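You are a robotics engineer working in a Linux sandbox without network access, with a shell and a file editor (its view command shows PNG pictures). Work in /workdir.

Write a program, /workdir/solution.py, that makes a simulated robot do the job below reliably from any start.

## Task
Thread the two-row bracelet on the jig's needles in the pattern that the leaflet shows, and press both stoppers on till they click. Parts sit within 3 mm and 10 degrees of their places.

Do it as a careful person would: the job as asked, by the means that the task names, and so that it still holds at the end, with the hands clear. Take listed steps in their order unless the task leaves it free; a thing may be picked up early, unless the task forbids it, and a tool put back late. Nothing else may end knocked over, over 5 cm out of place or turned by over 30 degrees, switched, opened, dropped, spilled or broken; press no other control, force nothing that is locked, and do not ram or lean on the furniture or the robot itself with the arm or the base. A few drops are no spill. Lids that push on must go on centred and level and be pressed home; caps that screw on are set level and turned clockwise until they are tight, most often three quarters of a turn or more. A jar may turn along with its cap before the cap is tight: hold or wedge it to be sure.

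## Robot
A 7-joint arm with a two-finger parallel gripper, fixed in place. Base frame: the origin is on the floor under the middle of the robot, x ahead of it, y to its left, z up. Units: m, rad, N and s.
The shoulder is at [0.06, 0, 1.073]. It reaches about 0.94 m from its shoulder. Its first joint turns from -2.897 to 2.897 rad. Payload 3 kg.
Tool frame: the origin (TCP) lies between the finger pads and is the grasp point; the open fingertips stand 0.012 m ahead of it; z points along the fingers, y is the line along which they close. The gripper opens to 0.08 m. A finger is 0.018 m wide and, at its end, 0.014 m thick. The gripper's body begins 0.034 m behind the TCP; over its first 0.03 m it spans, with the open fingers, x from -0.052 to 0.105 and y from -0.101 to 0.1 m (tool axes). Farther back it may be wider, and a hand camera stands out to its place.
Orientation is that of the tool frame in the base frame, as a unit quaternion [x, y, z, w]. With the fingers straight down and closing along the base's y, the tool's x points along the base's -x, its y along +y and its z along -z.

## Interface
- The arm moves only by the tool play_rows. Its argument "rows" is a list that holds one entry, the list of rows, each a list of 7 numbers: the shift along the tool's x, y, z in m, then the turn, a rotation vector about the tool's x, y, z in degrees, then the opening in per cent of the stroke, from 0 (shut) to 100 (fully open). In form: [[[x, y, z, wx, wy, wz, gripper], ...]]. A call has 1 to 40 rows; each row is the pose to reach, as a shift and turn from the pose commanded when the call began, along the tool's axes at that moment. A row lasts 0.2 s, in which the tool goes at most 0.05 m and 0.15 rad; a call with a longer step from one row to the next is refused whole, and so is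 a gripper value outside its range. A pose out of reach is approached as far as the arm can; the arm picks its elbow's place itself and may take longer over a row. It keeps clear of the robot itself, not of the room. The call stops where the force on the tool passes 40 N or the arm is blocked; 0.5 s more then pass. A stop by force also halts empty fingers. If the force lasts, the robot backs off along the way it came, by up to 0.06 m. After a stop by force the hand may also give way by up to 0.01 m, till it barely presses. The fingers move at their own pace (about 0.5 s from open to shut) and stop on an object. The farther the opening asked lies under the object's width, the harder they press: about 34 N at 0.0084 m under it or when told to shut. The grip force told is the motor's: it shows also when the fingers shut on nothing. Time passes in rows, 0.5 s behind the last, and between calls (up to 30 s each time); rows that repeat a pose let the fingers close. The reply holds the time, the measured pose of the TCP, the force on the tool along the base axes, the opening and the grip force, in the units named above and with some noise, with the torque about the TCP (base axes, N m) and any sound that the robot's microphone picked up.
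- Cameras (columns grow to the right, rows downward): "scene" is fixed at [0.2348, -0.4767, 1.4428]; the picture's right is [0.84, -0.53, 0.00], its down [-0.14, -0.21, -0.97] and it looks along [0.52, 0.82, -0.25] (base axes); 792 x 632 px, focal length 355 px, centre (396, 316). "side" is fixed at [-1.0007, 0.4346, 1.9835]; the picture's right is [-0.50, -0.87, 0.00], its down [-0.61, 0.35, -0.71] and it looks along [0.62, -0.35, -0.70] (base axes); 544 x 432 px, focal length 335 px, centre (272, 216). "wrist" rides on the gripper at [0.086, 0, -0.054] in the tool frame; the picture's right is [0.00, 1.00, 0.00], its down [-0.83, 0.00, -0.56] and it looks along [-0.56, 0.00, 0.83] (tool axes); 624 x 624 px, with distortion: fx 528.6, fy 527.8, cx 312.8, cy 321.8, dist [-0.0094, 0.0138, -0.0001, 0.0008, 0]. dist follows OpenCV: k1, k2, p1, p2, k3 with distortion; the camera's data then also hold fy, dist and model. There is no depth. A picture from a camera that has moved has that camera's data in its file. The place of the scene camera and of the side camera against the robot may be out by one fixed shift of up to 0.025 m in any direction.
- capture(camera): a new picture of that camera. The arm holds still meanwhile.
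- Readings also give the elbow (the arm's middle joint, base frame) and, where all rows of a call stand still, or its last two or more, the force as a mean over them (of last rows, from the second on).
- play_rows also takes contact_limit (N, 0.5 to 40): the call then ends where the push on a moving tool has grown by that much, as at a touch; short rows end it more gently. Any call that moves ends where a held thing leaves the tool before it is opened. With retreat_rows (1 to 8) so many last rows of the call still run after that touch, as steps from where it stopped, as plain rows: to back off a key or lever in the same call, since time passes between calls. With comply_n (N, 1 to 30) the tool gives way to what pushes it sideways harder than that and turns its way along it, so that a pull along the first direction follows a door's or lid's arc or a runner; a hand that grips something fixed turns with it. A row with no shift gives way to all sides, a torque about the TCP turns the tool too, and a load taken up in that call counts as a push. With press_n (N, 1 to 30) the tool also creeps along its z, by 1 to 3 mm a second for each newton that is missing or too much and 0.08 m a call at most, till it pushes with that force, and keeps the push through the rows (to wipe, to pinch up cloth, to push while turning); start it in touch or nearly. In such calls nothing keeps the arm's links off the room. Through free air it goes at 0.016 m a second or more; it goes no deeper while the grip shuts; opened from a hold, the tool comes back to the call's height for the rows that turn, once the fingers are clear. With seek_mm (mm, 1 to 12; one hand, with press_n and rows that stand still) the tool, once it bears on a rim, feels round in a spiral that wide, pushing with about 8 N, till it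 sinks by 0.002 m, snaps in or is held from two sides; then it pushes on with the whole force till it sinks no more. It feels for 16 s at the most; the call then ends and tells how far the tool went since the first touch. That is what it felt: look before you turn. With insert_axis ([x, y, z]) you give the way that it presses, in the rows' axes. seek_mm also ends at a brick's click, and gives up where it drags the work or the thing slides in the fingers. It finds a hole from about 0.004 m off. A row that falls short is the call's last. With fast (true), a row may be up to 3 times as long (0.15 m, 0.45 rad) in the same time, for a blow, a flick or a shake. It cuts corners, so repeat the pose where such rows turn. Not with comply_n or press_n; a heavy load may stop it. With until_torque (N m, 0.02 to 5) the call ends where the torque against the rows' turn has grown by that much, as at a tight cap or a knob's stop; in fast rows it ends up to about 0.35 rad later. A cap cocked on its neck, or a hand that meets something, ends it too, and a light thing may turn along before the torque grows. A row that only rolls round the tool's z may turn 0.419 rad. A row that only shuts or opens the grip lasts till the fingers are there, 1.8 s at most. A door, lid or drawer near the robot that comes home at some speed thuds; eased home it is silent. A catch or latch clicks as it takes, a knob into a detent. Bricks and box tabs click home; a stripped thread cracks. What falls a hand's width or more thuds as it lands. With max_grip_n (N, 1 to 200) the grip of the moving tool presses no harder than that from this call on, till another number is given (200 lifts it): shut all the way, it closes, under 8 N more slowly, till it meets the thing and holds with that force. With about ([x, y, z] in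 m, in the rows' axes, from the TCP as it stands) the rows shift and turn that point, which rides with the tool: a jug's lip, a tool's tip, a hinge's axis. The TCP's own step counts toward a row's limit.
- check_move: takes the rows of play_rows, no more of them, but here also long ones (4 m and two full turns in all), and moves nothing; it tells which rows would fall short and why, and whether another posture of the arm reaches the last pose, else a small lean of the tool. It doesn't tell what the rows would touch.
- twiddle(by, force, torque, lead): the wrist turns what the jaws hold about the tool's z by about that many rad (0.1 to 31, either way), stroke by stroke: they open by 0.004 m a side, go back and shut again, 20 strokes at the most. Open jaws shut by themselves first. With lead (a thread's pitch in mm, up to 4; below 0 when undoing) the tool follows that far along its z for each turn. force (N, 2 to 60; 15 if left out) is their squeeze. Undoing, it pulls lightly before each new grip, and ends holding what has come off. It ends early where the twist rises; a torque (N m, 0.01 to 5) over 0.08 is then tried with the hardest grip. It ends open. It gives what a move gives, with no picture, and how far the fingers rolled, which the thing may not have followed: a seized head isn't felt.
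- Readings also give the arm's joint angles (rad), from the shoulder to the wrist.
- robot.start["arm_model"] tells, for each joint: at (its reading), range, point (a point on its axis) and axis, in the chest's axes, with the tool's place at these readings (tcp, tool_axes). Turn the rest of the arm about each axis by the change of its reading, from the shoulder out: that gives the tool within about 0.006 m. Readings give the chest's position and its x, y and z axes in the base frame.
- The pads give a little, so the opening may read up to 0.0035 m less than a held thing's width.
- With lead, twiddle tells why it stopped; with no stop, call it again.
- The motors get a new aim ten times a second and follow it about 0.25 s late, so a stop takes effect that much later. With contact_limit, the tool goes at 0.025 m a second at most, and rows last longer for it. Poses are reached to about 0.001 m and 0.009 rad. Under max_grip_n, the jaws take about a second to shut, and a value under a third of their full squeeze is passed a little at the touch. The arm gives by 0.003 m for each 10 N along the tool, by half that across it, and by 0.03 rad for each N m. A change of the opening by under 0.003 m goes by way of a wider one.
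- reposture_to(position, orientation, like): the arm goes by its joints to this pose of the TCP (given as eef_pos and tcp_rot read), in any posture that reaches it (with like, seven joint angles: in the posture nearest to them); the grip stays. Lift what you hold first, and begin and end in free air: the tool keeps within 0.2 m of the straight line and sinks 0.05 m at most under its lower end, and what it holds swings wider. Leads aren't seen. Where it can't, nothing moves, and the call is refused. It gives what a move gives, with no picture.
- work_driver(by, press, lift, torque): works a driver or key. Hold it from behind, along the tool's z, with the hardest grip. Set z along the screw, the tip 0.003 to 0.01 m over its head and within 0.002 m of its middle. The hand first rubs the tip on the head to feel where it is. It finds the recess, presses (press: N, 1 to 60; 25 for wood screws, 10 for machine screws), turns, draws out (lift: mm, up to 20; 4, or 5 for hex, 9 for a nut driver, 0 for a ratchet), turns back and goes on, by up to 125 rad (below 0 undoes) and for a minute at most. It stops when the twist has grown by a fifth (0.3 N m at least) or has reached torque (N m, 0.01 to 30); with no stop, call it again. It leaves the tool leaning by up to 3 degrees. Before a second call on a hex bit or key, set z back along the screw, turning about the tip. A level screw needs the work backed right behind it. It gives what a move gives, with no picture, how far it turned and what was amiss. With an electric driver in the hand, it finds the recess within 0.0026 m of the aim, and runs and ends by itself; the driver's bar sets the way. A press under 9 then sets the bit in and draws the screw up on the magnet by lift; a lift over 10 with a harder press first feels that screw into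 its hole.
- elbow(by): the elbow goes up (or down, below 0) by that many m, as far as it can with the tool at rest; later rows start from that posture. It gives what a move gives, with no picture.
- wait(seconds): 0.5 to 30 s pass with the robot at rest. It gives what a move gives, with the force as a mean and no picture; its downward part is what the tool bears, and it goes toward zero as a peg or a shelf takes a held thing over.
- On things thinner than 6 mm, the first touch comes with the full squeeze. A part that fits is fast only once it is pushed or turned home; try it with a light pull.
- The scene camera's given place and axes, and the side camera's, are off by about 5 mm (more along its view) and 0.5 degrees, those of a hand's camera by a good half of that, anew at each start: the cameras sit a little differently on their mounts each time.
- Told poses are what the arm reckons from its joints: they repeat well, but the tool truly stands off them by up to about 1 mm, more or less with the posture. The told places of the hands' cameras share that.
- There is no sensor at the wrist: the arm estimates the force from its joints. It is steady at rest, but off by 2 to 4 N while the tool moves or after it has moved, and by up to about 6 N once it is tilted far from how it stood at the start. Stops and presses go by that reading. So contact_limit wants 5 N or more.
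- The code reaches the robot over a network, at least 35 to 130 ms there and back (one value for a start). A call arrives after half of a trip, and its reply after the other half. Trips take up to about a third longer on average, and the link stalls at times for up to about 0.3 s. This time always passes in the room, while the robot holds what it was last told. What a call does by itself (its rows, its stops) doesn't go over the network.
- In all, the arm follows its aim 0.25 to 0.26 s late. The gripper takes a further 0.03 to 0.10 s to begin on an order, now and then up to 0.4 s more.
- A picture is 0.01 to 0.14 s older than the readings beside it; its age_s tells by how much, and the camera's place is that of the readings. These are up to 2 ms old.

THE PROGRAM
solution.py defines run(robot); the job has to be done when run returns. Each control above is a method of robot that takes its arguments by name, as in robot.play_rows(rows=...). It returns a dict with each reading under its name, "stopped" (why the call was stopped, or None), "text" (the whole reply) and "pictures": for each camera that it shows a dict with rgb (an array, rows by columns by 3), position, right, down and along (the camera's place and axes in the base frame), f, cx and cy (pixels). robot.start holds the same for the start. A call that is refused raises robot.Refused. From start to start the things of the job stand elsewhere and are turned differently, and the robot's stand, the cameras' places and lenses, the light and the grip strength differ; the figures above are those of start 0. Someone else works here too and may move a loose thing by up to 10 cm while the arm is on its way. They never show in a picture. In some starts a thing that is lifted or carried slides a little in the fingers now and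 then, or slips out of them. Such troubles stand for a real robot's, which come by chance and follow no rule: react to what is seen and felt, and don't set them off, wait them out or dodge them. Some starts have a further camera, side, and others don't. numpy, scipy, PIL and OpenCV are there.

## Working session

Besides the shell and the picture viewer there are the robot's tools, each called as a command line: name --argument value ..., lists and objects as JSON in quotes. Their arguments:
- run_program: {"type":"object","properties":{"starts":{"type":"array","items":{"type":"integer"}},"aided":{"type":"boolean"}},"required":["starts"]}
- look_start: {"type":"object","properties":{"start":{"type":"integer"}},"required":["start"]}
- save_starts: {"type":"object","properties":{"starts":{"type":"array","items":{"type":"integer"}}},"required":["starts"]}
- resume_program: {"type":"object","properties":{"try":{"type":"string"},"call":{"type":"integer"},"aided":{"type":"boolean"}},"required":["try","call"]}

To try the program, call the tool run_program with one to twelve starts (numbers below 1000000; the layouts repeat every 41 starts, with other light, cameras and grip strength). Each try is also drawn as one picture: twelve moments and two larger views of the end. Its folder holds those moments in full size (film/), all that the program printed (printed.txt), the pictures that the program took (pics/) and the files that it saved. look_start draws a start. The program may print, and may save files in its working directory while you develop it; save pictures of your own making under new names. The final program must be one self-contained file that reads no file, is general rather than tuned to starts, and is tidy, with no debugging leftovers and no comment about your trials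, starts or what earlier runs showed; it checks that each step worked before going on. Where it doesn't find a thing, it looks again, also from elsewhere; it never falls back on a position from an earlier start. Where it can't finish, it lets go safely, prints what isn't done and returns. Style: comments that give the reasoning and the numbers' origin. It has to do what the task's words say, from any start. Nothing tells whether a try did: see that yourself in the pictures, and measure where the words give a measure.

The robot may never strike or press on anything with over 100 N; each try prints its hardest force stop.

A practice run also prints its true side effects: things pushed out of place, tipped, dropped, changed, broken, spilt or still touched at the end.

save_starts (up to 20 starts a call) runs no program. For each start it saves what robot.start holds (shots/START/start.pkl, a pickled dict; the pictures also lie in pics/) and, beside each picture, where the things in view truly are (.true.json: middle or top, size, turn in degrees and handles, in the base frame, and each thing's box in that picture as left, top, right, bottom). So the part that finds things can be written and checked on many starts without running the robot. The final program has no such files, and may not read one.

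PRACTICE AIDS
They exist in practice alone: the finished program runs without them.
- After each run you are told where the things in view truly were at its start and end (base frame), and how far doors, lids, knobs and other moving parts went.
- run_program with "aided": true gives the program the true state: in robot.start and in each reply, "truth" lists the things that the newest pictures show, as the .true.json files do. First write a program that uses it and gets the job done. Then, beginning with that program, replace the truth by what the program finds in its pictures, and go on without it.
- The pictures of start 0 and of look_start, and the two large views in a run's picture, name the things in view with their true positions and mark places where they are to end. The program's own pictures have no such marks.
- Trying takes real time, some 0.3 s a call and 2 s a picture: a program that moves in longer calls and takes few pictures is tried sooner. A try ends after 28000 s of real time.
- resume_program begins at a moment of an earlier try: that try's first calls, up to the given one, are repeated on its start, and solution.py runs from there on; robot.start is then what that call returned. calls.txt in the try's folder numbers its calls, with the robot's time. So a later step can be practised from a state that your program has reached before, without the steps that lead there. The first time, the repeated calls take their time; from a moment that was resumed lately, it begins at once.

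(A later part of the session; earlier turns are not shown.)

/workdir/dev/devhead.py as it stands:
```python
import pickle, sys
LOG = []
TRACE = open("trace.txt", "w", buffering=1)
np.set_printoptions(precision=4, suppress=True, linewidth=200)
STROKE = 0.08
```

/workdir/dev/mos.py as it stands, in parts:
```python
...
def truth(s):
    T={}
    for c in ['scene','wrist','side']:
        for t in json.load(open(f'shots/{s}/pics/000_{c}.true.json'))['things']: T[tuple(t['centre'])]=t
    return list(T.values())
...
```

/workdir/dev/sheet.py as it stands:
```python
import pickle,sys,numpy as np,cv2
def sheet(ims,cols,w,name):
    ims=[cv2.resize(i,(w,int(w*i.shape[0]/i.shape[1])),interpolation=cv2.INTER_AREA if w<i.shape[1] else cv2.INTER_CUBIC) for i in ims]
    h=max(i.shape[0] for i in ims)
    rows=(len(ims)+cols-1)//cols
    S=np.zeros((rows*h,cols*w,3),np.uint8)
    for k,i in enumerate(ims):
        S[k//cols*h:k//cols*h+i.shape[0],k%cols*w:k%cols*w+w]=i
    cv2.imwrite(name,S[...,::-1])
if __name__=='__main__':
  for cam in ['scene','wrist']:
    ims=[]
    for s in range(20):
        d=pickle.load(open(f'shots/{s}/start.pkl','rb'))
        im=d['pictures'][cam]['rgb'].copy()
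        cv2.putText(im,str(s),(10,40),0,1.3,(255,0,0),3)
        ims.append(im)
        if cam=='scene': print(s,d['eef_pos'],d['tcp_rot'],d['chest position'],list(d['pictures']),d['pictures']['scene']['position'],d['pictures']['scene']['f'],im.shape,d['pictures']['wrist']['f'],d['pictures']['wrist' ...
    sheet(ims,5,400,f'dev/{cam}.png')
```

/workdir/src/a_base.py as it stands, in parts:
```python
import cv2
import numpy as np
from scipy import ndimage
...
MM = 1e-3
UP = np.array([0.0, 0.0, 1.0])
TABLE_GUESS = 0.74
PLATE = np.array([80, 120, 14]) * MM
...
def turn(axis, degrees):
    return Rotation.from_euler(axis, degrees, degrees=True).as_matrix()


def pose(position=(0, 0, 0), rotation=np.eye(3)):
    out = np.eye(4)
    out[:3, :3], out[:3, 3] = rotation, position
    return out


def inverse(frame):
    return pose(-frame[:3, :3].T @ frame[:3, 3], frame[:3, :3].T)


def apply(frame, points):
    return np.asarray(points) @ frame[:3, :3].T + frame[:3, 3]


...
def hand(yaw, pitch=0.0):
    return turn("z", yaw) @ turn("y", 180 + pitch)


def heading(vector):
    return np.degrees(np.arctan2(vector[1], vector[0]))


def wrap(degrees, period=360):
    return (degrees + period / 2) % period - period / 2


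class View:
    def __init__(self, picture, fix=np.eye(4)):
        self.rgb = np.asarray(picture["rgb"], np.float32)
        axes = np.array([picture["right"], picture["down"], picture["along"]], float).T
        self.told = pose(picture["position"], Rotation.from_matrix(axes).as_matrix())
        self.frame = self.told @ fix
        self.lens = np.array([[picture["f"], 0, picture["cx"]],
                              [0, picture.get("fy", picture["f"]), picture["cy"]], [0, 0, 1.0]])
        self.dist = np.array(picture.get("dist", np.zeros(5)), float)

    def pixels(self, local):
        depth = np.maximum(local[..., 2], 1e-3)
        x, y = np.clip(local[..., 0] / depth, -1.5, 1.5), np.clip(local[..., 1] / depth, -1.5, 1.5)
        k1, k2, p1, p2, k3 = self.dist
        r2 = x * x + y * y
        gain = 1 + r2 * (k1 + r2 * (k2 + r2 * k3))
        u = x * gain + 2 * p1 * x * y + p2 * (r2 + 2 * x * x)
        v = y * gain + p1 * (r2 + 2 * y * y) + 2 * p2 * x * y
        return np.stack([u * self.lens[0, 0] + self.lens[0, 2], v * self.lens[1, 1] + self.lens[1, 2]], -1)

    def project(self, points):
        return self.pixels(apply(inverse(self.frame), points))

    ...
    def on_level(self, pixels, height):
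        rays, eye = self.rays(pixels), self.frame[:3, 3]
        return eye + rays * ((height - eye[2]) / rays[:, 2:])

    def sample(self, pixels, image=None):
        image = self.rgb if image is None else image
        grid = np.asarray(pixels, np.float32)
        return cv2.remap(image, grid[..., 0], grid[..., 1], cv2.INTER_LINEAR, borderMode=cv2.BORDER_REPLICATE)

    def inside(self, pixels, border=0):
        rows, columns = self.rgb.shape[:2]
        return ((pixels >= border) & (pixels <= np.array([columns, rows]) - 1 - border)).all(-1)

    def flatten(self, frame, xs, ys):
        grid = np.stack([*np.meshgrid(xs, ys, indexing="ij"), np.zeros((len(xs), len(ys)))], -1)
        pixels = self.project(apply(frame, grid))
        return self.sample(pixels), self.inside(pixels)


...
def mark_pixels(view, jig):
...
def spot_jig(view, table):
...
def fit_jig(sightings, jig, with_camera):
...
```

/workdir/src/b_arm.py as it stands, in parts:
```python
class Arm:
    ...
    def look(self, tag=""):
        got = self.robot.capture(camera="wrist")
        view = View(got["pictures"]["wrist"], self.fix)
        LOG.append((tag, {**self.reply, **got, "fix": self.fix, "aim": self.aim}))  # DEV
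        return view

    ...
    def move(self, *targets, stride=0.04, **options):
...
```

run_program --starts '[0]'

```text
start 0: the program ran to its end; ended at 60 s after 56 calls; force stops 0; side effects: none; picture: runs/008_start0/film.png
truly, at the start (base frame, m): end bar middle [0.589, 0.428, 0.749], turned 36.0 degrees; teal barrel bead middle [0.111, 0.634, 0.747], turned -12.0 degrees; cream barrel bead middle [0.192, 0.573, 0.747], turned -25.0 degrees; spacer bar middle [0.436, 0.403, 0.744], turned -2.0 degrees; cream barrel bead middle [0.35, 0.439, 0.747], turned 113.0 degrees; orange barrel bead middle [0.3, 0.473, 0.747], turned 50.0 degrees; spacer bar middle [0.692, 0.423, 0.744], turned 126.0 degrees; orange barrel bead middle [0.121, 0.72, 0.751], turned 61.0 degrees; teal barrel bead middle [0.237, 0.485, 0.747], turned 159.0 degrees; orange barrel bead middle [0.255, 0.442, 0.747], turned -72.0 degrees; spacer bar middle [0.609, 0.358, 0.748], turned 60.0 degrees; orange barrel bead middle [0.124, 0.586, 0.747], turned 59.0 degrees; spacer bar middle [0.549, 0.149, 0.744], turned -131.0 degrees; teal barrel bead middle [0.368, 0.394, 0.747], turned 83.0 degrees; end bar middle [0.488, 0.238, 0.745], turned -87.0 degrees; bead stopper middle [0.592, 0.241, 0.751], turned -68.0 degrees
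truly, at the end (base frame, m): end bar middle [0.589, 0.428, 0.749], turned 36.0 degrees; teal barrel bead middle [0.111, 0.634, 0.747], turned -12.0 degrees; cream barrel bead middle [0.192, 0.573, 0.747], turned -25.0 degrees; spacer bar middle [0.436, 0.403, 0.744], turned -2.0 degrees; cream barrel bead middle [0.35, 0.439, 0.747], turned 113.0 degrees; orange barrel bead middle [0.3, 0.473, 0.747], turned 51.0 degrees; spacer bar middle [0.692, 0.423, 0.744], turned 126.0 degrees; orange barrel bead middle [0.121, 0.72, 0.751], turned 61.0 degrees; teal barrel bead middle [0.237, 0.485, 0.747], turned 159.0 degrees; orange barrel bead middle [0.255, 0.442, 0.747], turned -72.0 degrees; spacer bar middle [0.609, 0.358, 0.748], turned 60.0 degrees; orange barrel bead middle [0.124, 0.586, 0.747], turned 59.0 degrees; spacer bar middle [0.549, 0.149, 0.744], turned -131.0 degrees; cream barrel bead middle [0.359, 0.785, 0.747], turned 26.0 degrees; teal barrel bead middle [0.368, 0.394, 0.747], turned 83.0 degrees; end bar middle [0.488, 0.238, 0.745], turned -87.0 degrees
{'stopped': None, 'text': 'would fall short: row 2, 3 (row 2: the arm is stretched; short by 0.216 m and 0.0 rad; another posture of the arm reaches the last pose)', 'would fall short': 'row 2, 3 (row 2: the arm is stretched; short by 0.216 m and 0.0 rad; another posture of the arm reaches the last pose)', 'pictures': {}}
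0.924 0.9237 [0.6, -0.4, 1.4] 0.0131 None None
0.923 0.9227 [0.7, -0.7, 1.4] 0.0131 None None
0.922 0.9216 [0.4, -0.7, 1.7] 0.0131 None None
0.921 0.9206 [0.2, -0.8, 1.3] 0.0131 None None
0.92 0.9197 [0.3, -1.1, 1.3] 0.0131 None None
0.919 0.9186 [0.4, -1.3, 1.1] 0.0131 None None
0.918 0.9173 [0.2, -1.3, 1.2] 0.0131 None None
0.917 0.9163 [0.4, -1.7, 1.5] 0.0131 None None
0.916 0.9153 [-0.1, -2.0, 1.2] 0.0131 None None
0.915 0.9144 [0.3, -1.6, 1.3] 0.0131 None None
0.914 0.9143 [0.1, -0.8, 3.5] 0.0131 None None
0.913 0.9141 [0.0, -1.5, 5.6] 0.0131 None None
0.912 0.9141 [0.1, -1.8, 7.7] 0.0131 None None
0.911 0.914 [1.1, -0.5, 8.9] 0.0131 None None
0.91 0.9131 [0.0, -1.4, 14.9] 0.0131 snap None
0.909 0.9131 [-2.3, -4.2, 23.2] 0.0131 None None
0.908 0.913 [-0.2, -5.7, 33.8] 0.0131 None None
```

```bash
cd /workdir; cat > dev/a.py <<'E'
import sys,pickle,json; sys.path.insert(0,'src'); sys.path.insert(0,'dev')
from a_base import *
from sheet import sheet
L=dict(pickle.load(open('runs/008_start0/log.pkl','rb')))
ims=[]
for k,(u,v) in dict(Spre=(312,370),Slow=(312,450),Sshut=(312,520),Sabove=(312,500),Srel=(312,520),Gpre=(312,350),Gshut=(312,520),Opre=(312,370),Oshut=(312,520),Oup=(312,520),front=(312,440)).items():
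    im=L[k]['pictures']['wrist']['rgb'][v-100:v+100,u-100:u+100]; ims.append(im)
sheet(ims,4,450,'dev/a.png')
E
python3 dev/a.py
```

```text
(no output)
```

View /workdir/dev/a.png

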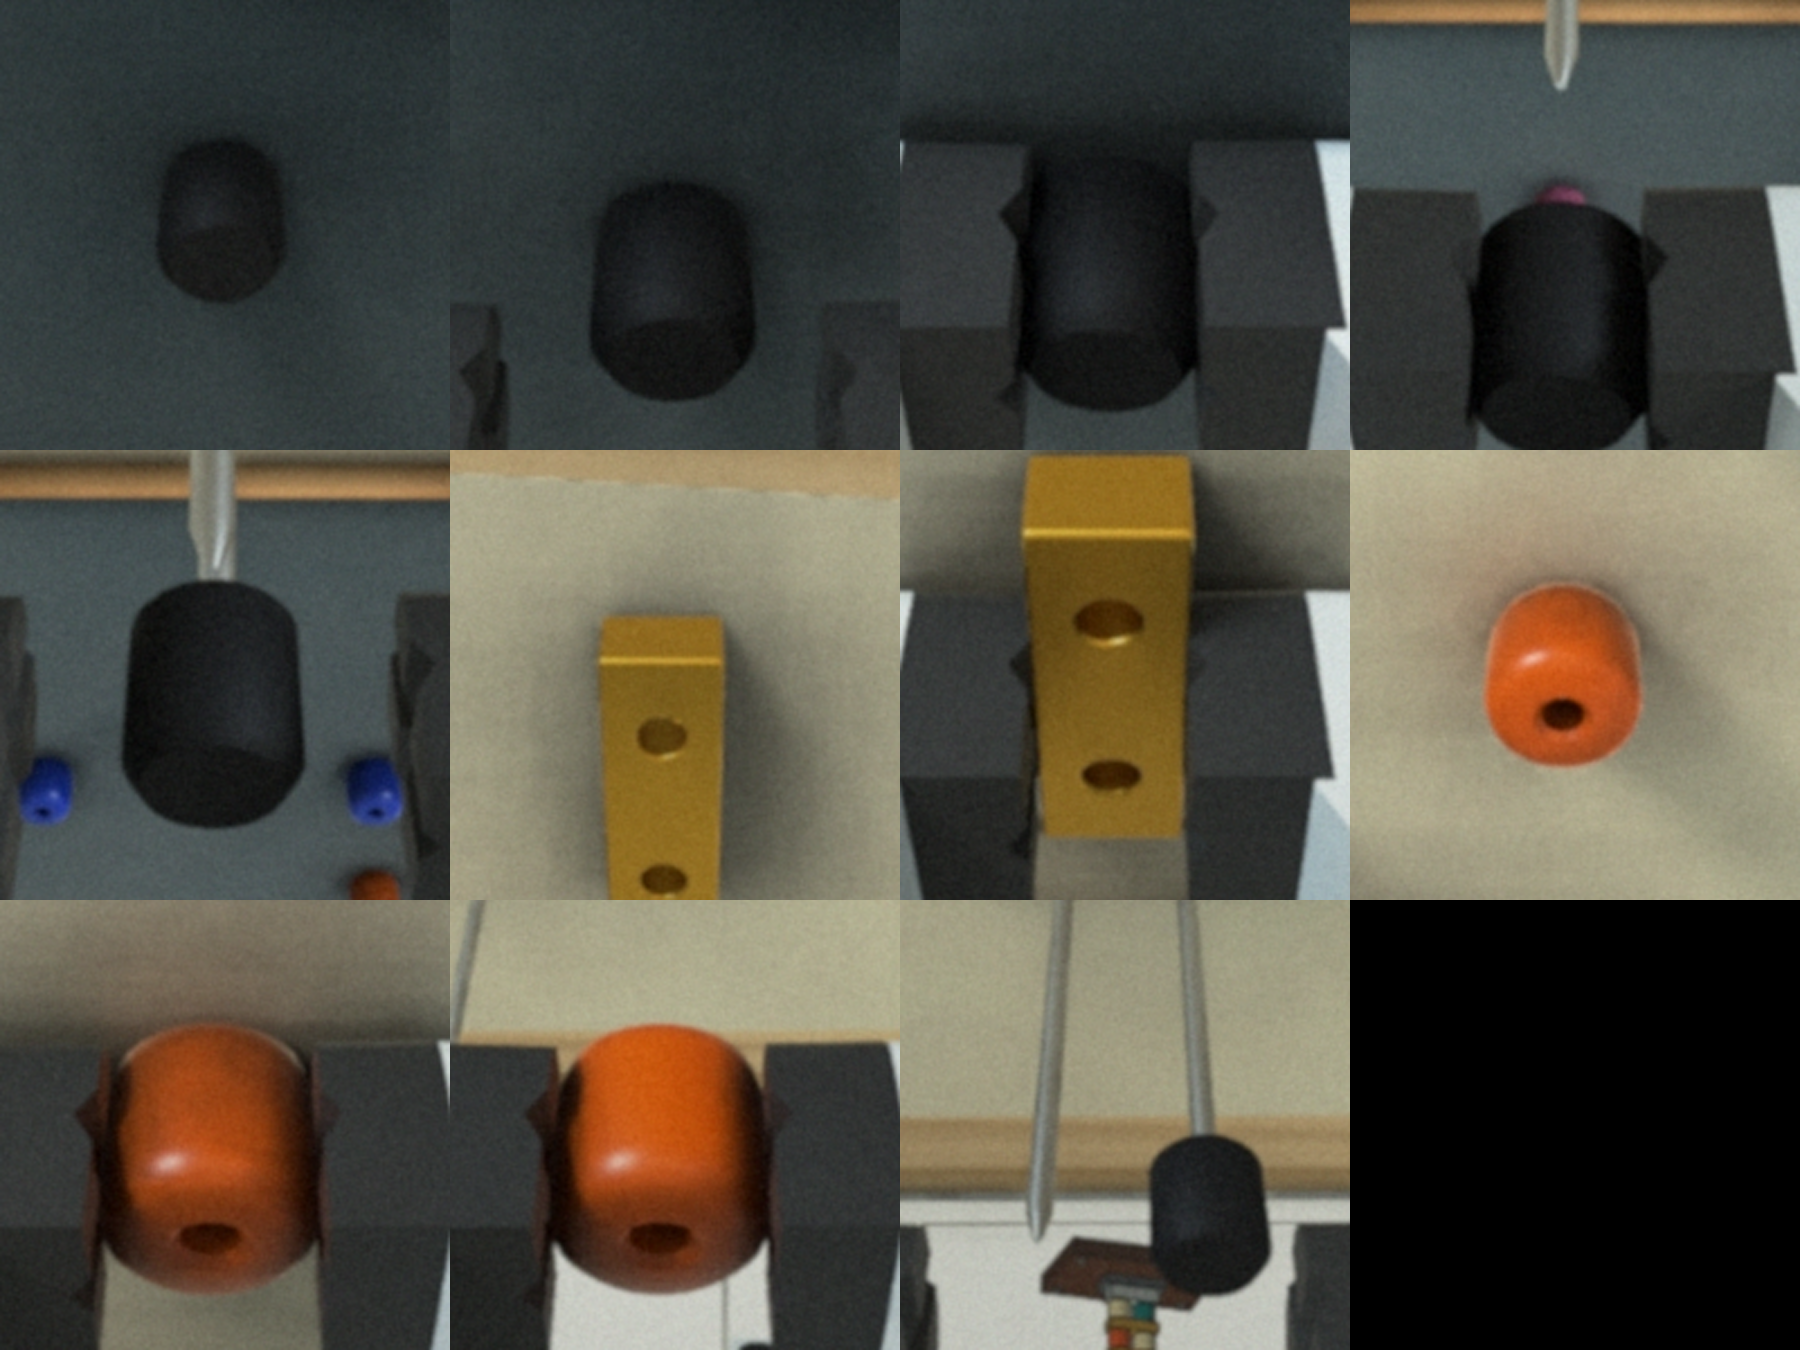

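```bash
cd /workdir; cat > src/c_see.py <<'E'


def lathe(profile):
    angles = np.arange(32) * np.pi / 16
    return np.array([[r * np.cos(a), r * np.sin(a), z] for r, z in profile for a in angles]) * MM


def corners(size):
    return np.array([[x, y, z] for x in (-0.5, 0.5) for y in (-0.5, 0.5) for z in (-0.5, 0.5)]) * size


BEAD_SIZE = np.array([18, 18, 15]) * MM
SIZE = {"spacer": np.array([39, 12, 8]) * MM, "end": np.array([39, 14, 10]) * MM,
        "stopper": np.array([14, 14, 14]) * MM}
BEAD_HULL = lathe([(r, s * z) for r, z in ((9, 2.5), (8.7, 4.6), (7.8, 6.3), (6.6, 7.2), (5.2, 7.5)) for s in (-1, 1)])
HULL = {"spacer": corners(SIZE["spacer"]), "end": corners(SIZE["end"]),
        "stopper": lathe([(6.2, -7), (7, -6), (7, 5), (5.6, 7)])}
BARS = ("spacer", "end")
HOLE, PITCH = 2.5 * MM, 20 * MM


class Part:
    def __init__(self, kind, frame):
        self.kind, self.frame = kind, frame
        self.size, self.hull = SIZE.get(kind, BEAD_SIZE), HULL.get(kind, BEAD_HULL)
        self.holes = [-PITCH / 2, PITCH / 2] if kind in BARS else [] if kind == "stopper" else [0.0]
        self.support, self.slant = 0.0, 0.0

    @property
    def at(self):
        return self.frame[:3, 3]

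    @property
    def upright(self):
        return abs(self.frame[2, 2]) > 0.9

    def outline(self, view):
        eye = apply(inverse(self.frame), view.frame[:3, 3])
        pixels = view.project(apply(self.frame, self.hull)).astype(np.float32)
        order = cv2.convexHull(pixels, returnPoints=False).ravel()
        ring = np.append(order, order[0])
        run = np.r_[0, np.cumsum(np.linalg.norm(np.diff(pixels[ring], axis=0), axis=1))]
        places = (np.arange(64) + 0.5) / 64 * run[-1]
        points = np.stack([np.interp(places, run, c) for c in self.hull[ring].T], -1)
        ahead = np.stack([np.interp((places + run[-1] / 400) % run[-1], run, c) for c in self.hull[ring].T], -1)
        angles = np.arange(16) * np.pi / 8
        for x in self.holes if abs(eye[2]) > 0.3 * np.linalg.norm(eye) else []:
            rims = [np.c_[x + HOLE * np.cos(a), HOLE * np.sin(a), np.full(16, np.sign(eye[2]) * self.size[2] / 2)]
                    for a in (angles, angles + 0.05)]
            points, ahead = np.r_[points, rims[0]], np.r_[ahead, rims[1]]
        return points, ahead


def edge_field(rgb, blur, floor):
    log = cv2.GaussianBlur(np.log(rgb + 12), (0, 0), blur)
    du, dv = cv2.Sobel(log, -1, 1, 0, scale=1 / 8), cv2.Sobel(log, -1, 0, 1, scale=1 / 8)
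    uu, vv, uv = (du * du).sum(-1), (dv * dv).sum(-1), (du * dv).sum(-1)
    power = uu + vv + floor ** 2
    return np.dstack([(uu - vv) / power, 2 * uv / power, (power / floor ** 2) ** 0.25])


def agreement(view, outline, frames):
    camera = inverse(view.frame) @ frames
    here, ahead = (view.pixels(points @ camera[:, :3, :3].transpose(0, 2, 1) + camera[:, None, :3, 3])
                   for points in outline)
    du, dv = np.moveaxis(ahead - here, -1, 0)
    field = view.sample(here, view.edges)
    along = (field[..., 0] * (dv * dv - du * du) - field[..., 1] * 2 * du * dv) / (du * du + dv * dv + 1e-12)
    return along * view.free(here), field[..., 2]


def settle(view, part, spread, axes=np.eye(3), tries=400):
    dice = np.random.default_rng(0)
    spread = np.asarray(spread, float)
    start, used = part.frame, spread > 0
    mean, root = np.zeros(used.sum()), np.eye(used.sum())
    for count in (tries, tries // 2, 100, 100, 100, 100):
        draws = mean + dice.standard_normal((count, len(mean))) @ root.T
        six = np.zeros((count, 6))
        six[:, used] = draws * spread[used]
        frames = np.tile(start, (count, 1, 1))
        frames[:, :3, 3] += six[:, :3] @ axes.T
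        frames[:, :3, :3] = Rotation.from_rotvec(six[:, 3:] @ axes.T).as_matrix() @ start[:3, :3]
        along, strength = agreement(view, part.outline(view), frames)
        best = np.argsort(-(along * strength).mean(1))[:12]
        weights = np.linspace(1, 0.1, 12) ** 2
        mean = np.average(draws[best], 0, weights)
        root = np.linalg.cholesky(np.atleast_2d(np.cov(draws[best].T, aweights=weights)) * 1.3 + 1e-6 * np.eye(len(mean)))
        part.frame = frames[best[0]]
    seen = view.free(view.project(apply(part.frame, part.outline(view)[0])))
    along = agreement(view, part.outline(view), part.frame[None])[0][0]
    part.support = along[:64].sum() / max(seen[:64].sum(), 24)
    part.bore = along[64:].mean() if len(along) > 64 else 0.0
    return part


def shade(view, part):
    points, _ = part.outline(view)
    rim = view.project(apply(part.frame, points[:64]))
    middle = rim.mean(0)
    inner = np.stack([middle + (rim - middle) * k for k in (0.5, 0.62, 0.74)])
    colours = view.sample(inner)[view.free(inner) > 0]
    return np.median(colours, 0) if len(colours) else np.ones(3)


def candidates(view, table_frame):
    middle = apply(inverse(table_frame), view.on_level([[312, 280]], table_frame[2, 3])[0])
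    xs, ys = np.arange(-0.215, 0.26, MM), middle[1] + np.arange(-0.26, 0.26, MM)
    flat, _ = view.flatten(table_frame @ pose([0, 0, 9 * MM]), xs, ys)
    field = cv2.GaussianBlur(edge_field(flat, 1.0, 0.04)[..., :2], (0, 0), 1.0)

    def response(points, normals):
        total = 0
        for channel, weights in enumerate((np.cos(2 * normals), np.sin(2 * normals))):
            kernel = np.zeros((49, 49), np.float32)
            np.add.at(kernel, tuple(np.round(points[:, ::-1] + 24).astype(int).T), weights / len(points))
            total = total + cv2.filter2D(field[..., channel], -1, kernel)
        return total

    angles = np.arange(60) * np.pi / 30
    rounds = [response(r * np.c_[np.cos(angles), np.sin(angles)], angles) for r in (7.5, 9.5)]
    sides = np.array([[u, v] for u in range(-18, 19) for v in (-7, 7)] + [[u, v] for u in (-20, 20) for v in np.arange(-5, 5.1, 0.5)])
    facing = np.r_[np.full(74, np.pi / 2), np.zeros(42)]
    slants = np.arange(0, 180, 10)
    bars = [response(sides @ turn("z", a)[:2, :2].T, facing + np.radians(a)) for a in slants]
    found = []
    for maps, is_bar in ((np.array(rounds), False), (np.array(bars), True)):
        top = maps.max(0)
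        for row, column in zip(*np.nonzero((top == ndimage.maximum_filter(top, 13)) & (top > 0.27))):
            found.append((is_bar, xs[row], ys[column], 90 - slants[maps[:, row, column].argmax()] if is_bar else 0, top[row, column]))
    return found
E
python3 - <<'E'
s=open('/workdir/src/a_base.py').read()
s=s.replace('''    def pixels(self, local):''','''    @cached_property
    def edges(self):
        return edge_field(self.rgb, 1.1, 0.03)

    def free(self, pixels):
        return self.sample(np.atleast_3d(pixels.T).T if pixels.ndim < 3 else pixels, self.open).reshape(pixels.shape[:-1])

    def pixels(self, local):''')
s=s.replace("import cv2\n","from functools import cached_property\n\nimport cv2\n",1)
s=s.replace('''        self.dist = np.array(picture.get("dist", np.zeros(5)), float)
''','''        self.dist = np.array(picture.get("dist", np.zeros(5)), float)
        self.open = np.pad(np.ones(np.subtract(self.rgb.shape[:2], 4), np.float32), 2)
''')
s=s.replace("self.sample(np.atleast_3d(pixels.T).T if pixels.ndim < 3 else pixels, self.open).reshape(pixels.shape[:-1])","self.sample(pixels.reshape(-1, *pixels.shape[-2:]), self.open).reshape(pixels.shape[:-1])")
open('/workdir/src/a_base.py','w').write(s)
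E
cat > dev/load.py <<'E'
import glob,sys,pickle,json,time,re
sys.path.insert(0,'dev')
from sheet import sheet
STROKE=0.08
for f in sorted(glob.glob('src/*.py')): exec(compile(open(f).read(),f,'exec'))
np.set_printoptions(precision=2,suppress=True,linewidth=180)
def truth(s):
    T={}
    for c in ['scene','wrist','side']:
        for t in json.load(open(f'shots/{s}/pics/000_{c}.true.json'))['things']: T[tuple(t['centre'])]=t
    return list(T.values())
def draw(im,view,part,k=1,col=(255,0,255)):
    for p in view.project(apply(part.frame,part.outline(view)[0])): cv2.circle(im,(int((p[0]+.5)*k*16-8),int((p[1]+.5)*k*16-8)),12,col,-1,cv2.LINE_AA,4)
def crop(view,part,r=40,size=200,text='',col=(255,0,255)):
    k=size/(2*r);c=np.round(view.project(part.at)).astype(int)
    im=cv2.getRectSubPix(view.rgb.astype(np.uint8),(2*r,2*r),(c[0]-0.5,c[1]-0.5));im=cv2.resize(im,(size,size),interpolation=cv2.INTER_CUBIC)
    for p in view.project(apply(part.frame,part.outline(view)[0])):
        q=(p-(c-r)+.5)*k-.5; cv2.circle(im,(int(q[0]*16),int(q[1]*16)),10,col,-1,cv2.LINE_AA,4)
    for i,t in enumerate(text.split('\n')): cv2.putText(im,t,(2,12+13*i),0,0.42,(255,255,0),1)
    return im
E
cat > dev/a.py <<'E'
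exec(open('dev/load.py').read())
ims=[]
for s in (0,2,5,9):
    L=pickle.load(open(f'runs/007_start{s}/log.pkl','rb'));jig=L[0][1]['jig'];fix=L[-1][1]['fix']
    for tag,r in L:
        if tag[:3]!='sur' or (s in(2,9) and tag!='sur0'): continue
        v=View(r['pictures']['wrist'],fix);t=time.time();C=candidates(v,jig);im=v.rgb.astype(np.uint8).copy()
        for b,x,y,a,sc in C:
            p=Part('end' if b else 'teal',jig@pose([x,y,0.007],turn('z',a)))
            if not v.inside(v.project(p.at)): continue
            settle(v,p,[1.5*MM,1.5*MM,0,0,0,0.06*b])
            draw(im,v,p,col=(255,0,255) if b else (0,255,0));cv2.putText(im,f'{sc*100:.0f} {p.support*100:.0f} {p.bore*100:.0f}',tuple(v.project(p.at).astype(int)+[-20,-14 if b else 26]),0,0.42,(255,0,255) if b else (0,255,0),1)
        ims.append(im[:500]);print(len(C),round(time.time()-t,2),end='; ')
sheet(ims,3,624,'dev/a.png')
E
python3 dev/a.py
```

```text
211 1.94; 257 2.22; 294 2.49; 262 2.22; 226 2.01; 392 2.78; 215 1.9; 299 2.31; 302 2.53; 371 2.63; 339 2.46; 304 2.66; 
```

View /workdir/dev/a.png

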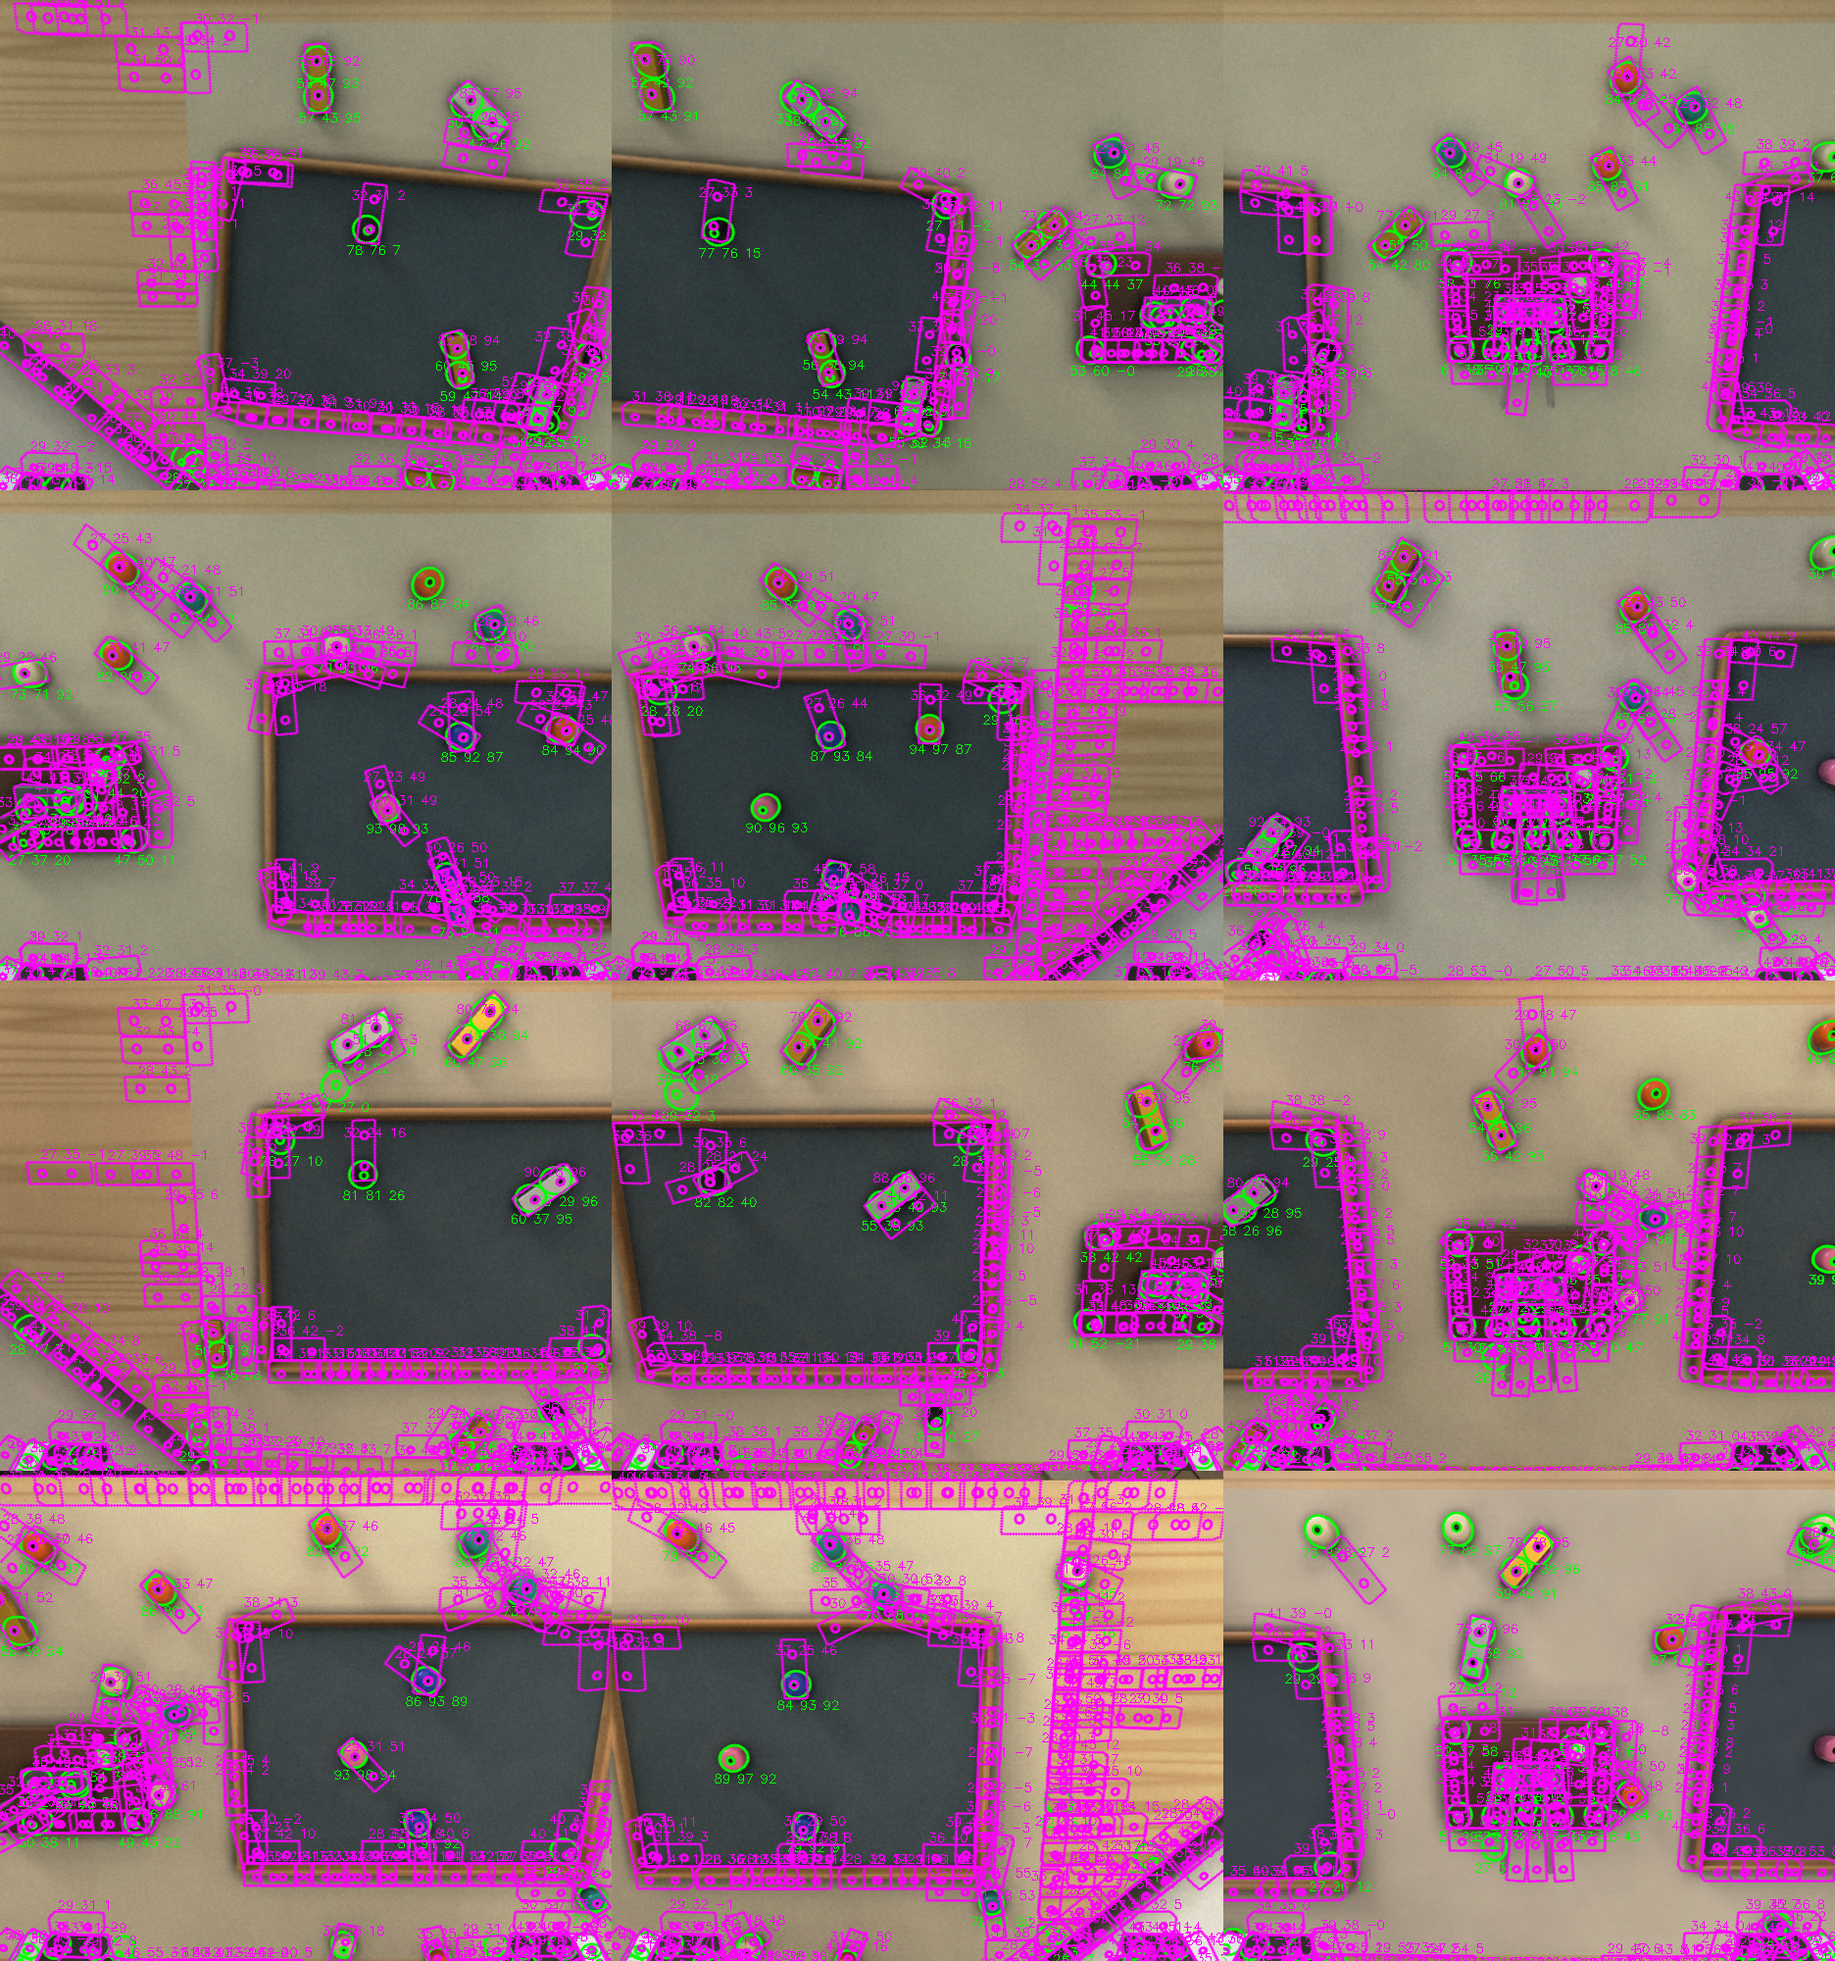

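```bash
cd /workdir; cat > src/d_room.py <<'E'


def boxes(*spans):
    spans = np.array(spans, float).reshape(-1, 3, 2) * MM
    return spans.mean(2), (spans[..., 1] - spans[..., 0]) / 2


BODY = boxes([-24, 24, -102, 102, -64, -34], [-33, 33, -104, 104, -105, -64], [-53, -30, -30, 30, -100, -45],
             [62, 96, -20, 20, -80, -43], [30, 106, -20, 20, -100, -58], [-46, 46, -95, 95, -160, -100],
             [-50, 50, -50, 50, -270, -160])
SHOULDER = np.array([0.06, 0.0, 1.073])
WRIST_BACK, WRIST_ASIDE = 0.207, 0.088
WALL, FRONT = 0.60, -0.198
LEAFLET = pose([0.183, 0, 0], turn("y", -60))
TRAY, TRAY_FLOOR = np.array([184, 264]) * MM, 4 * MM
NEEDLE_TIP, STACK_FOOT = 172 * MM, 20 * MM
TRAVEL = 0.215


def fingers(jaw):
    half = jaw / 2 / MM
    return boxes(*[[-x, x, *sorted((side * half, side * (half + thick))), back, front]
                   for side in (-1, 1) for x, thick, back, front in ((9, 14, -10, 12), (11, 27, -36, -10))])


def box_gap(solid, points):
    over = abs(points[..., None, :] - solid[0]) - solid[1]
    return (np.linalg.norm(np.maximum(over, 0), axis=-1) + np.minimum(over.max(-1), 0)).min(-1)


def box_corners(solid):
    return np.array([middle + corners(2 * half) for middle, half in zip(*solid)])


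def into(frames, points):
    return (points - frames[:, None, :3, 3]) @ frames[:, :3, :3]


def out_of(frames, points):
    return points @ frames[:, :3, :3].transpose(0, 2, 1) + frames[:, None, :3, 3]


def rectangle(size, height, spacing):
    a, b = size[:2] / 2
    ends = np.array([[a, b], [-a, b], [-a, -b], [a, -b], [a, b]])
    points = np.concatenate([np.linspace(p, q, int(np.linalg.norm(q - p) / spacing) + 2) for p, q in zip(ends, ends[1:])])
    return np.c_[points, np.full(len(points), height)]


def wrist(frames):
    along = frames[:, :3, 2]
    joint = frames[:, :3, 3] - WRIST_BACK * along
    line = joint - SHOULDER
    span = np.linalg.norm(line, axis=1, keepdims=True)
    elbow = SHOULDER + 0.42 * line + np.sqrt(np.maximum(0.327 ** 2 - (0.42 * span) ** 2, 0)) * UP
    aside = joint - elbow
    aside -= (aside * along).sum(1, keepdims=True) * along
    flat = line * [1, 1, 0]
    aside += 0.3 * flat * ((aside * flat).sum(1, keepdims=True) < 0.03 * span)
    aside -= (aside * along).sum(1, keepdims=True) * along
    aside /= np.linalg.norm(aside, axis=1, keepdims=True)
    return joint - WRIST_ASIDE * aside, aside


def reach_margin(frames):
    centre, aside = wrist(frames)
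    span = np.linalg.norm(centre - SHOULDER, axis=1)
    roll = np.degrees(np.arctan2((aside * frames[:, :3, 1]).sum(1), -(aside * frames[:, :3, 0]).sum(1)))
    return np.minimum.reduce([0.716 - span, span - 0.2, (160 - abs(wrap(roll + 45))) * MM])


class Room:
    def __init__(self, jig):
        self.jig, self.trays, self.parts = jig, [], []
        self.stack = STACK_FOOT

    def local(self, points):
        return apply(inverse(self.jig), points)

    def floor(self, point):
        if (abs(self.local(point)[:2]) < PLATE[:2] / 2).all():
            return self.jig[2, 3] + PLATE[2]
        inside = any((abs(apply(inverse(tray), point)[:2]) < TRAY / 2).all() for tray in self.trays)
        return self.jig[2, 3] + TRAY_FLOOR * inside

    def wall_gap(self, points):
        local = self.local(points)
        sheet = np.maximum(apply(inverse(LEAFLET), local)[..., 2], abs(local[..., 1]) - 0.215)
        return np.minimum((WALL - local[..., 0] - abs(local[..., 1])) / np.sqrt(2), sheet)

    def hand_wall_gap(self, frames):
        points = np.concatenate([box_corners(BODY).reshape(-1, 3), rectangle(np.array([66, 208]) * MM, -0.05, 0.03)])
        return self.wall_gap(out_of(frames, points)).min(1)

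    def obstacles(self, without=None):
        heights = np.arange(STACK_FOOT, NEEDLE_TIP + 4 * MM, 4 * MM)
        needles = np.array([[0, y, z] for y in (-PITCH / 2, PITCH / 2) for z in heights])
        groups = [(apply(self.jig, needles), np.where(needles[:, 2] < self.stack, 12 * MM, 2 * MM)),
                  (apply(self.jig, rectangle(PLATE - 4 * MM, PLATE[2] - 2 * MM, 4 * MM)), 2 * MM),
                  (apply(self.jig, rectangle(PLATE - 4 * MM, PLATE[2] / 2, 4 * MM)), 2 * MM)]
        groups += [(apply(tray, rectangle(TRAY, 5.5 * MM, 4 * MM)), 3.5 * MM) for tray in self.trays]
        for part in self.parts:
            if part is not without and part.kind in BARS:
                groups += [(apply(part.frame, rectangle(part.size, z, 4 * MM)), 0.0) for z in part.size[2] * np.array([-0.3, 0.5])]
            elif part is not without:
                groups.append((part.at[None], 9.5 * MM if part.kind != "stopper" else 8.5 * MM))
        return np.concatenate([g[0] for g in groups]), np.concatenate([np.broadcast_to(g[1], len(g[0])) for g in groups])

    def body_gap(self, frames, without=None):
        points, radii = self.obstacles(without)
        lowest = out_of(frames, box_corners(BODY).reshape(-1, 3))[..., 2].min(1) - self.jig[2, 3]
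        near = (np.linalg.norm(points[:, :2] - frames[:, :2, 3].mean(0), axis=1) < 0.3) & (points[:, 2] + radii > self.jig[2, 3] + lowest.min() - 0.02)
        gap = np.minimum(self.hand_wall_gap(frames), lowest)
        if near.any():
            gap = np.minimum(gap, (box_gap(BODY, into(frames, points[near])) - radii[near]).min(1))
        centre, aside = wrist(frames)
        axis = np.cross(frames[:, :3, 2], aside)
        for y in (-PITCH / 2, PITCH / 2):
            offset = apply(self.jig, [0, y, NEEDLE_TIP + 4 * MM]) - centre
            slide = np.clip((offset * axis).sum(1, keepdims=True), -0.1, 0.1)
            gap = np.minimum(gap, np.linalg.norm(offset - slide * axis, axis=1) - 0.055)
        return gap


def find_trays(views, jig):
    xs, ys = np.arange(-0.19, 0.18, MM), np.arange(-0.56, 0.56, MM)
    votes, looks = np.zeros((2, len(xs), len(ys)))
    for view in views:
        grid = apply(jig, np.stack([*np.meshgrid(xs, ys, indexing="ij"), np.full(votes.shape, 6 * MM)], -1))
        pixels = view.project(grid)
        rays = grid - view.frame[:3, 3]
        weight = view.free(pixels) * (rays[..., 2] / np.linalg.norm(rays, axis=-1)) ** 40
        tint = view.sample(pixels, view.tint)
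        votes += weight * (tint.sum(-1) < -0.08)
        looks += weight
    felt = (votes > looks / 2) & (WALL - 0.03 - xs[:, None] - abs(ys) > 0)
    labels, count = ndimage.label(ndimage.binary_opening(felt, np.ones((9, 9))))
    trays = []
    for index in range(1, count + 1):
        patch = (labels == index).astype(np.uint8)
        if 0.6 < patch.sum() * MM ** 2 / TRAY.prod() < 1.2:
            (column, row), (width, height), angle = cv2.minAreaRect(cv2.findNonZero(patch))
            trays.append(jig @ pose([xs[0] + row * MM, ys[0] + column * MM, 0], turn("z", -wrap(angle, 90))))
            print("tray", round(width, 1), round(height, 1), round(angle, 1))  # DEV
    return trays
E
cat > dev/exp1.py <<'E'

def sight(arm, point, rotation, distance, row=0.0):
    camera = rotation @ arm.mount[:3, :3]
    ray = camera @ np.array([0, row, 1.0]); ray /= np.linalg.norm(ray)
    return pose(point - distance * ray - rotation @ arm.mount[:3, 3], rotation)

def run(robot):
    arm = Arm(robot)
    jig = None
    for az in (15, 50, -25):
        now = heading(arm.aim[:3, 3])
        n = int(abs(az - now) // 25) + 1
        arm.move(*[pose(turn("z", a) @ [0.45, 0, 1.17], hand(a, 8)) for a in np.linspace(now, az, n + 1)[1:]])
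        jig = spot_jig(arm.look(f"search{az}"), TABLE_GUESS)
        if jig is not None:
            break
    if jig is None:
        pickle.dump(LOG, open("log.pkl", "wb")); print("nojig"); return
    J = heading(jig[:3, 0])
    arm.move(sight(arm, apply(jig, [0.26, 0, 0.12]), hand(J, -15), 0.45, -0.12)); arm.look("leaf")
    S = []
    for yaw, pitch, x, z in ((-60, 0, 0, 0.215), (0, 0, 0, 0.215), (55, 0, 0, 0.215), (170, 0, 0, 0.215), (125, 0, 0, 0.215), (90, -20, 0.08, 0.215), (90, 25, -0.07, 0.225)):
        arm.move(pose(apply(jig, [0, 0, z]) + hand(J + yaw)[:, 0] * x, hand(J + yaw, pitch)))
        v = arm.look(f"cal{yaw}_{pitch}"); S.append((v, mark_pixels(v, jig)))
    jig, arm.fix, miss = fit_jig(S, jig, True)
    print("jig", jig[:3, 3], round(heading(jig[:3, 0]),2), round(miss,2))
    room = Room(jig)
    for y in (-0.38, -0.19, 0, 0.19, 0.38):
        for pitch in (24, 16, 8, 0, -8):
            T = sight(arm, apply(jig, [-0.015, y, 0]), hand(J, pitch), 0.39, -0.1)
            if reach_margin(T[None])[0] > 0.01 and room.hand_wall_gap(T[None])[0] > 0.02: break
        ok = arm.move(T); arm.look(f"sur{y}")
        if not ok: print("short", y, pitch)
    LOG[0][1]["jig"] = jig
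    pickle.dump(LOG, open("log.pkl", "wb"))
E
cat src/a_base.py dev/devhead.py src/b_arm.py src/c_see.py src/d_room.py dev/exp1.py > solution.py
cat > dev/a.py <<'E'
exec(open('dev/load.py').read())
np.set_printoptions(precision=4)
v=View(pickle.load(open('shots/0/start.pkl','rb'))['pictures']['wrist'],pickle.load(open('runs/007_start0/log.pkl','rb'))[-1][1]['fix'])
print(v.on_level([[400,402]],0.74),v.on_level([[100,192]],0.0),[v.on_level([[100,210]],h) for h in (0.06,0.08,0.1)], 0.4058+0.6/2**.5)
for s in (0,2,5,9):
  for tag,r in pickle.load(open(f'runs/007_start{s}/log.pkl','rb'))[2::3]:
    T=pose(r['eef_pos'],Rotation.from_quat(r['tcp_rot']).as_matrix())[None];c,a=wrist(T);q=r['joint angles']
    roll=np.degrees(np.arctan2((a*T[:,:3,1]).sum(1),-(a*T[:,:3,0]).sum(1)))
    print(s,tag,np.linalg.norm(c-SHOULDER).round(3),round(np.sqrt(.3266**2+.3928**2+2*.3266*.3928*np.cos(q[3]-0.467)),3),roll.round(0),round(np.degrees(q[6])),q[2],q[4],q[5])
E
python3 dev/a.py
```

```text
[[0.835  0.1808 0.74  ]] [[ 0.8473 -0.4329  0.    ]] [array([[ 0.868 , -0.4176,  0.06  ]]), array([[ 0.8597, -0.409 ,  0.08  ]]), array([[ 0.8515, -0.4004,  0.1   ]])] 0.8300640687119285
0 leaf 0.601 0.601 [11.] 14 0.48 -0.136 1.117
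0 cal-60_0 0.527 0.528 [72.] 79 0.476 -0.182 0.899
0 cal90_25 0.58 0.588 [-61.] -46 0.682 -0.737 1.332
0 sur-0.36 0.624 0.626 [-22.] -15 0.391 -0.269 1.506
0 sur0.18 0.641 0.641 [25.] 34 0.66 -0.192 1.52
2 leaf 0.543 0.543 [14.] 13 0.379 -0.033 1.059
2 cal-60_0 0.461 0.461 [75.] 80 0.62 -0.113 0.805
2 cal90_25 0.523 0.529 [-56.] -43 0.672 -0.634 1.222
2 sur-0.36 0.558 0.558 [-22.] -18 0.367 -0.202 1.382
2 sur0.18 0.582 0.582 [27.] 35 0.728 -0.086 1.393
5 leaf 0.531 0.531 [34.] 33 0.368 -0.101 1.086
5 cal-60_0 0.451 0.452 [95.] 98 0.508 -0.079 0.787
5 cal90_25 0.553 0.557 [-42.] -31 0.522 -0.499 1.332
5 sur-0.36 0.445 0.445 [-8.] -9 0.216 -0.026 1.302
5 sur0.18 0.604 0.604 [43.] 51 0.691 -0.054 1.358
9 cal0_25 0.573 0.574 [14.] 12 -0.11 0.141 1.457
9 cal30_0 0.391 0.391 [-11.] -11 0.044 0.009 0.752
9 cal150_0 0.426 0.427 [-133.] -133 -0.077 0.007 0.768
9 sur-0.18 0.447 0.447 [-1.] 0 -0.11 -0.023 1.307
9 sur0.36 0.662 0.663 [48.] 49 0.291 0.068 1.473
```

```bash
cd /workdir; sed -i 's/^WALL, FRONT = 0.60,/WALL, FRONT = 0.615,/' src/d_room.py; cat src/a_base.py dev/devhead.py src/b_arm.py src/c_see.py src/d_room.py dev/exp1.py > solution.py
```

```text
(no output)
```

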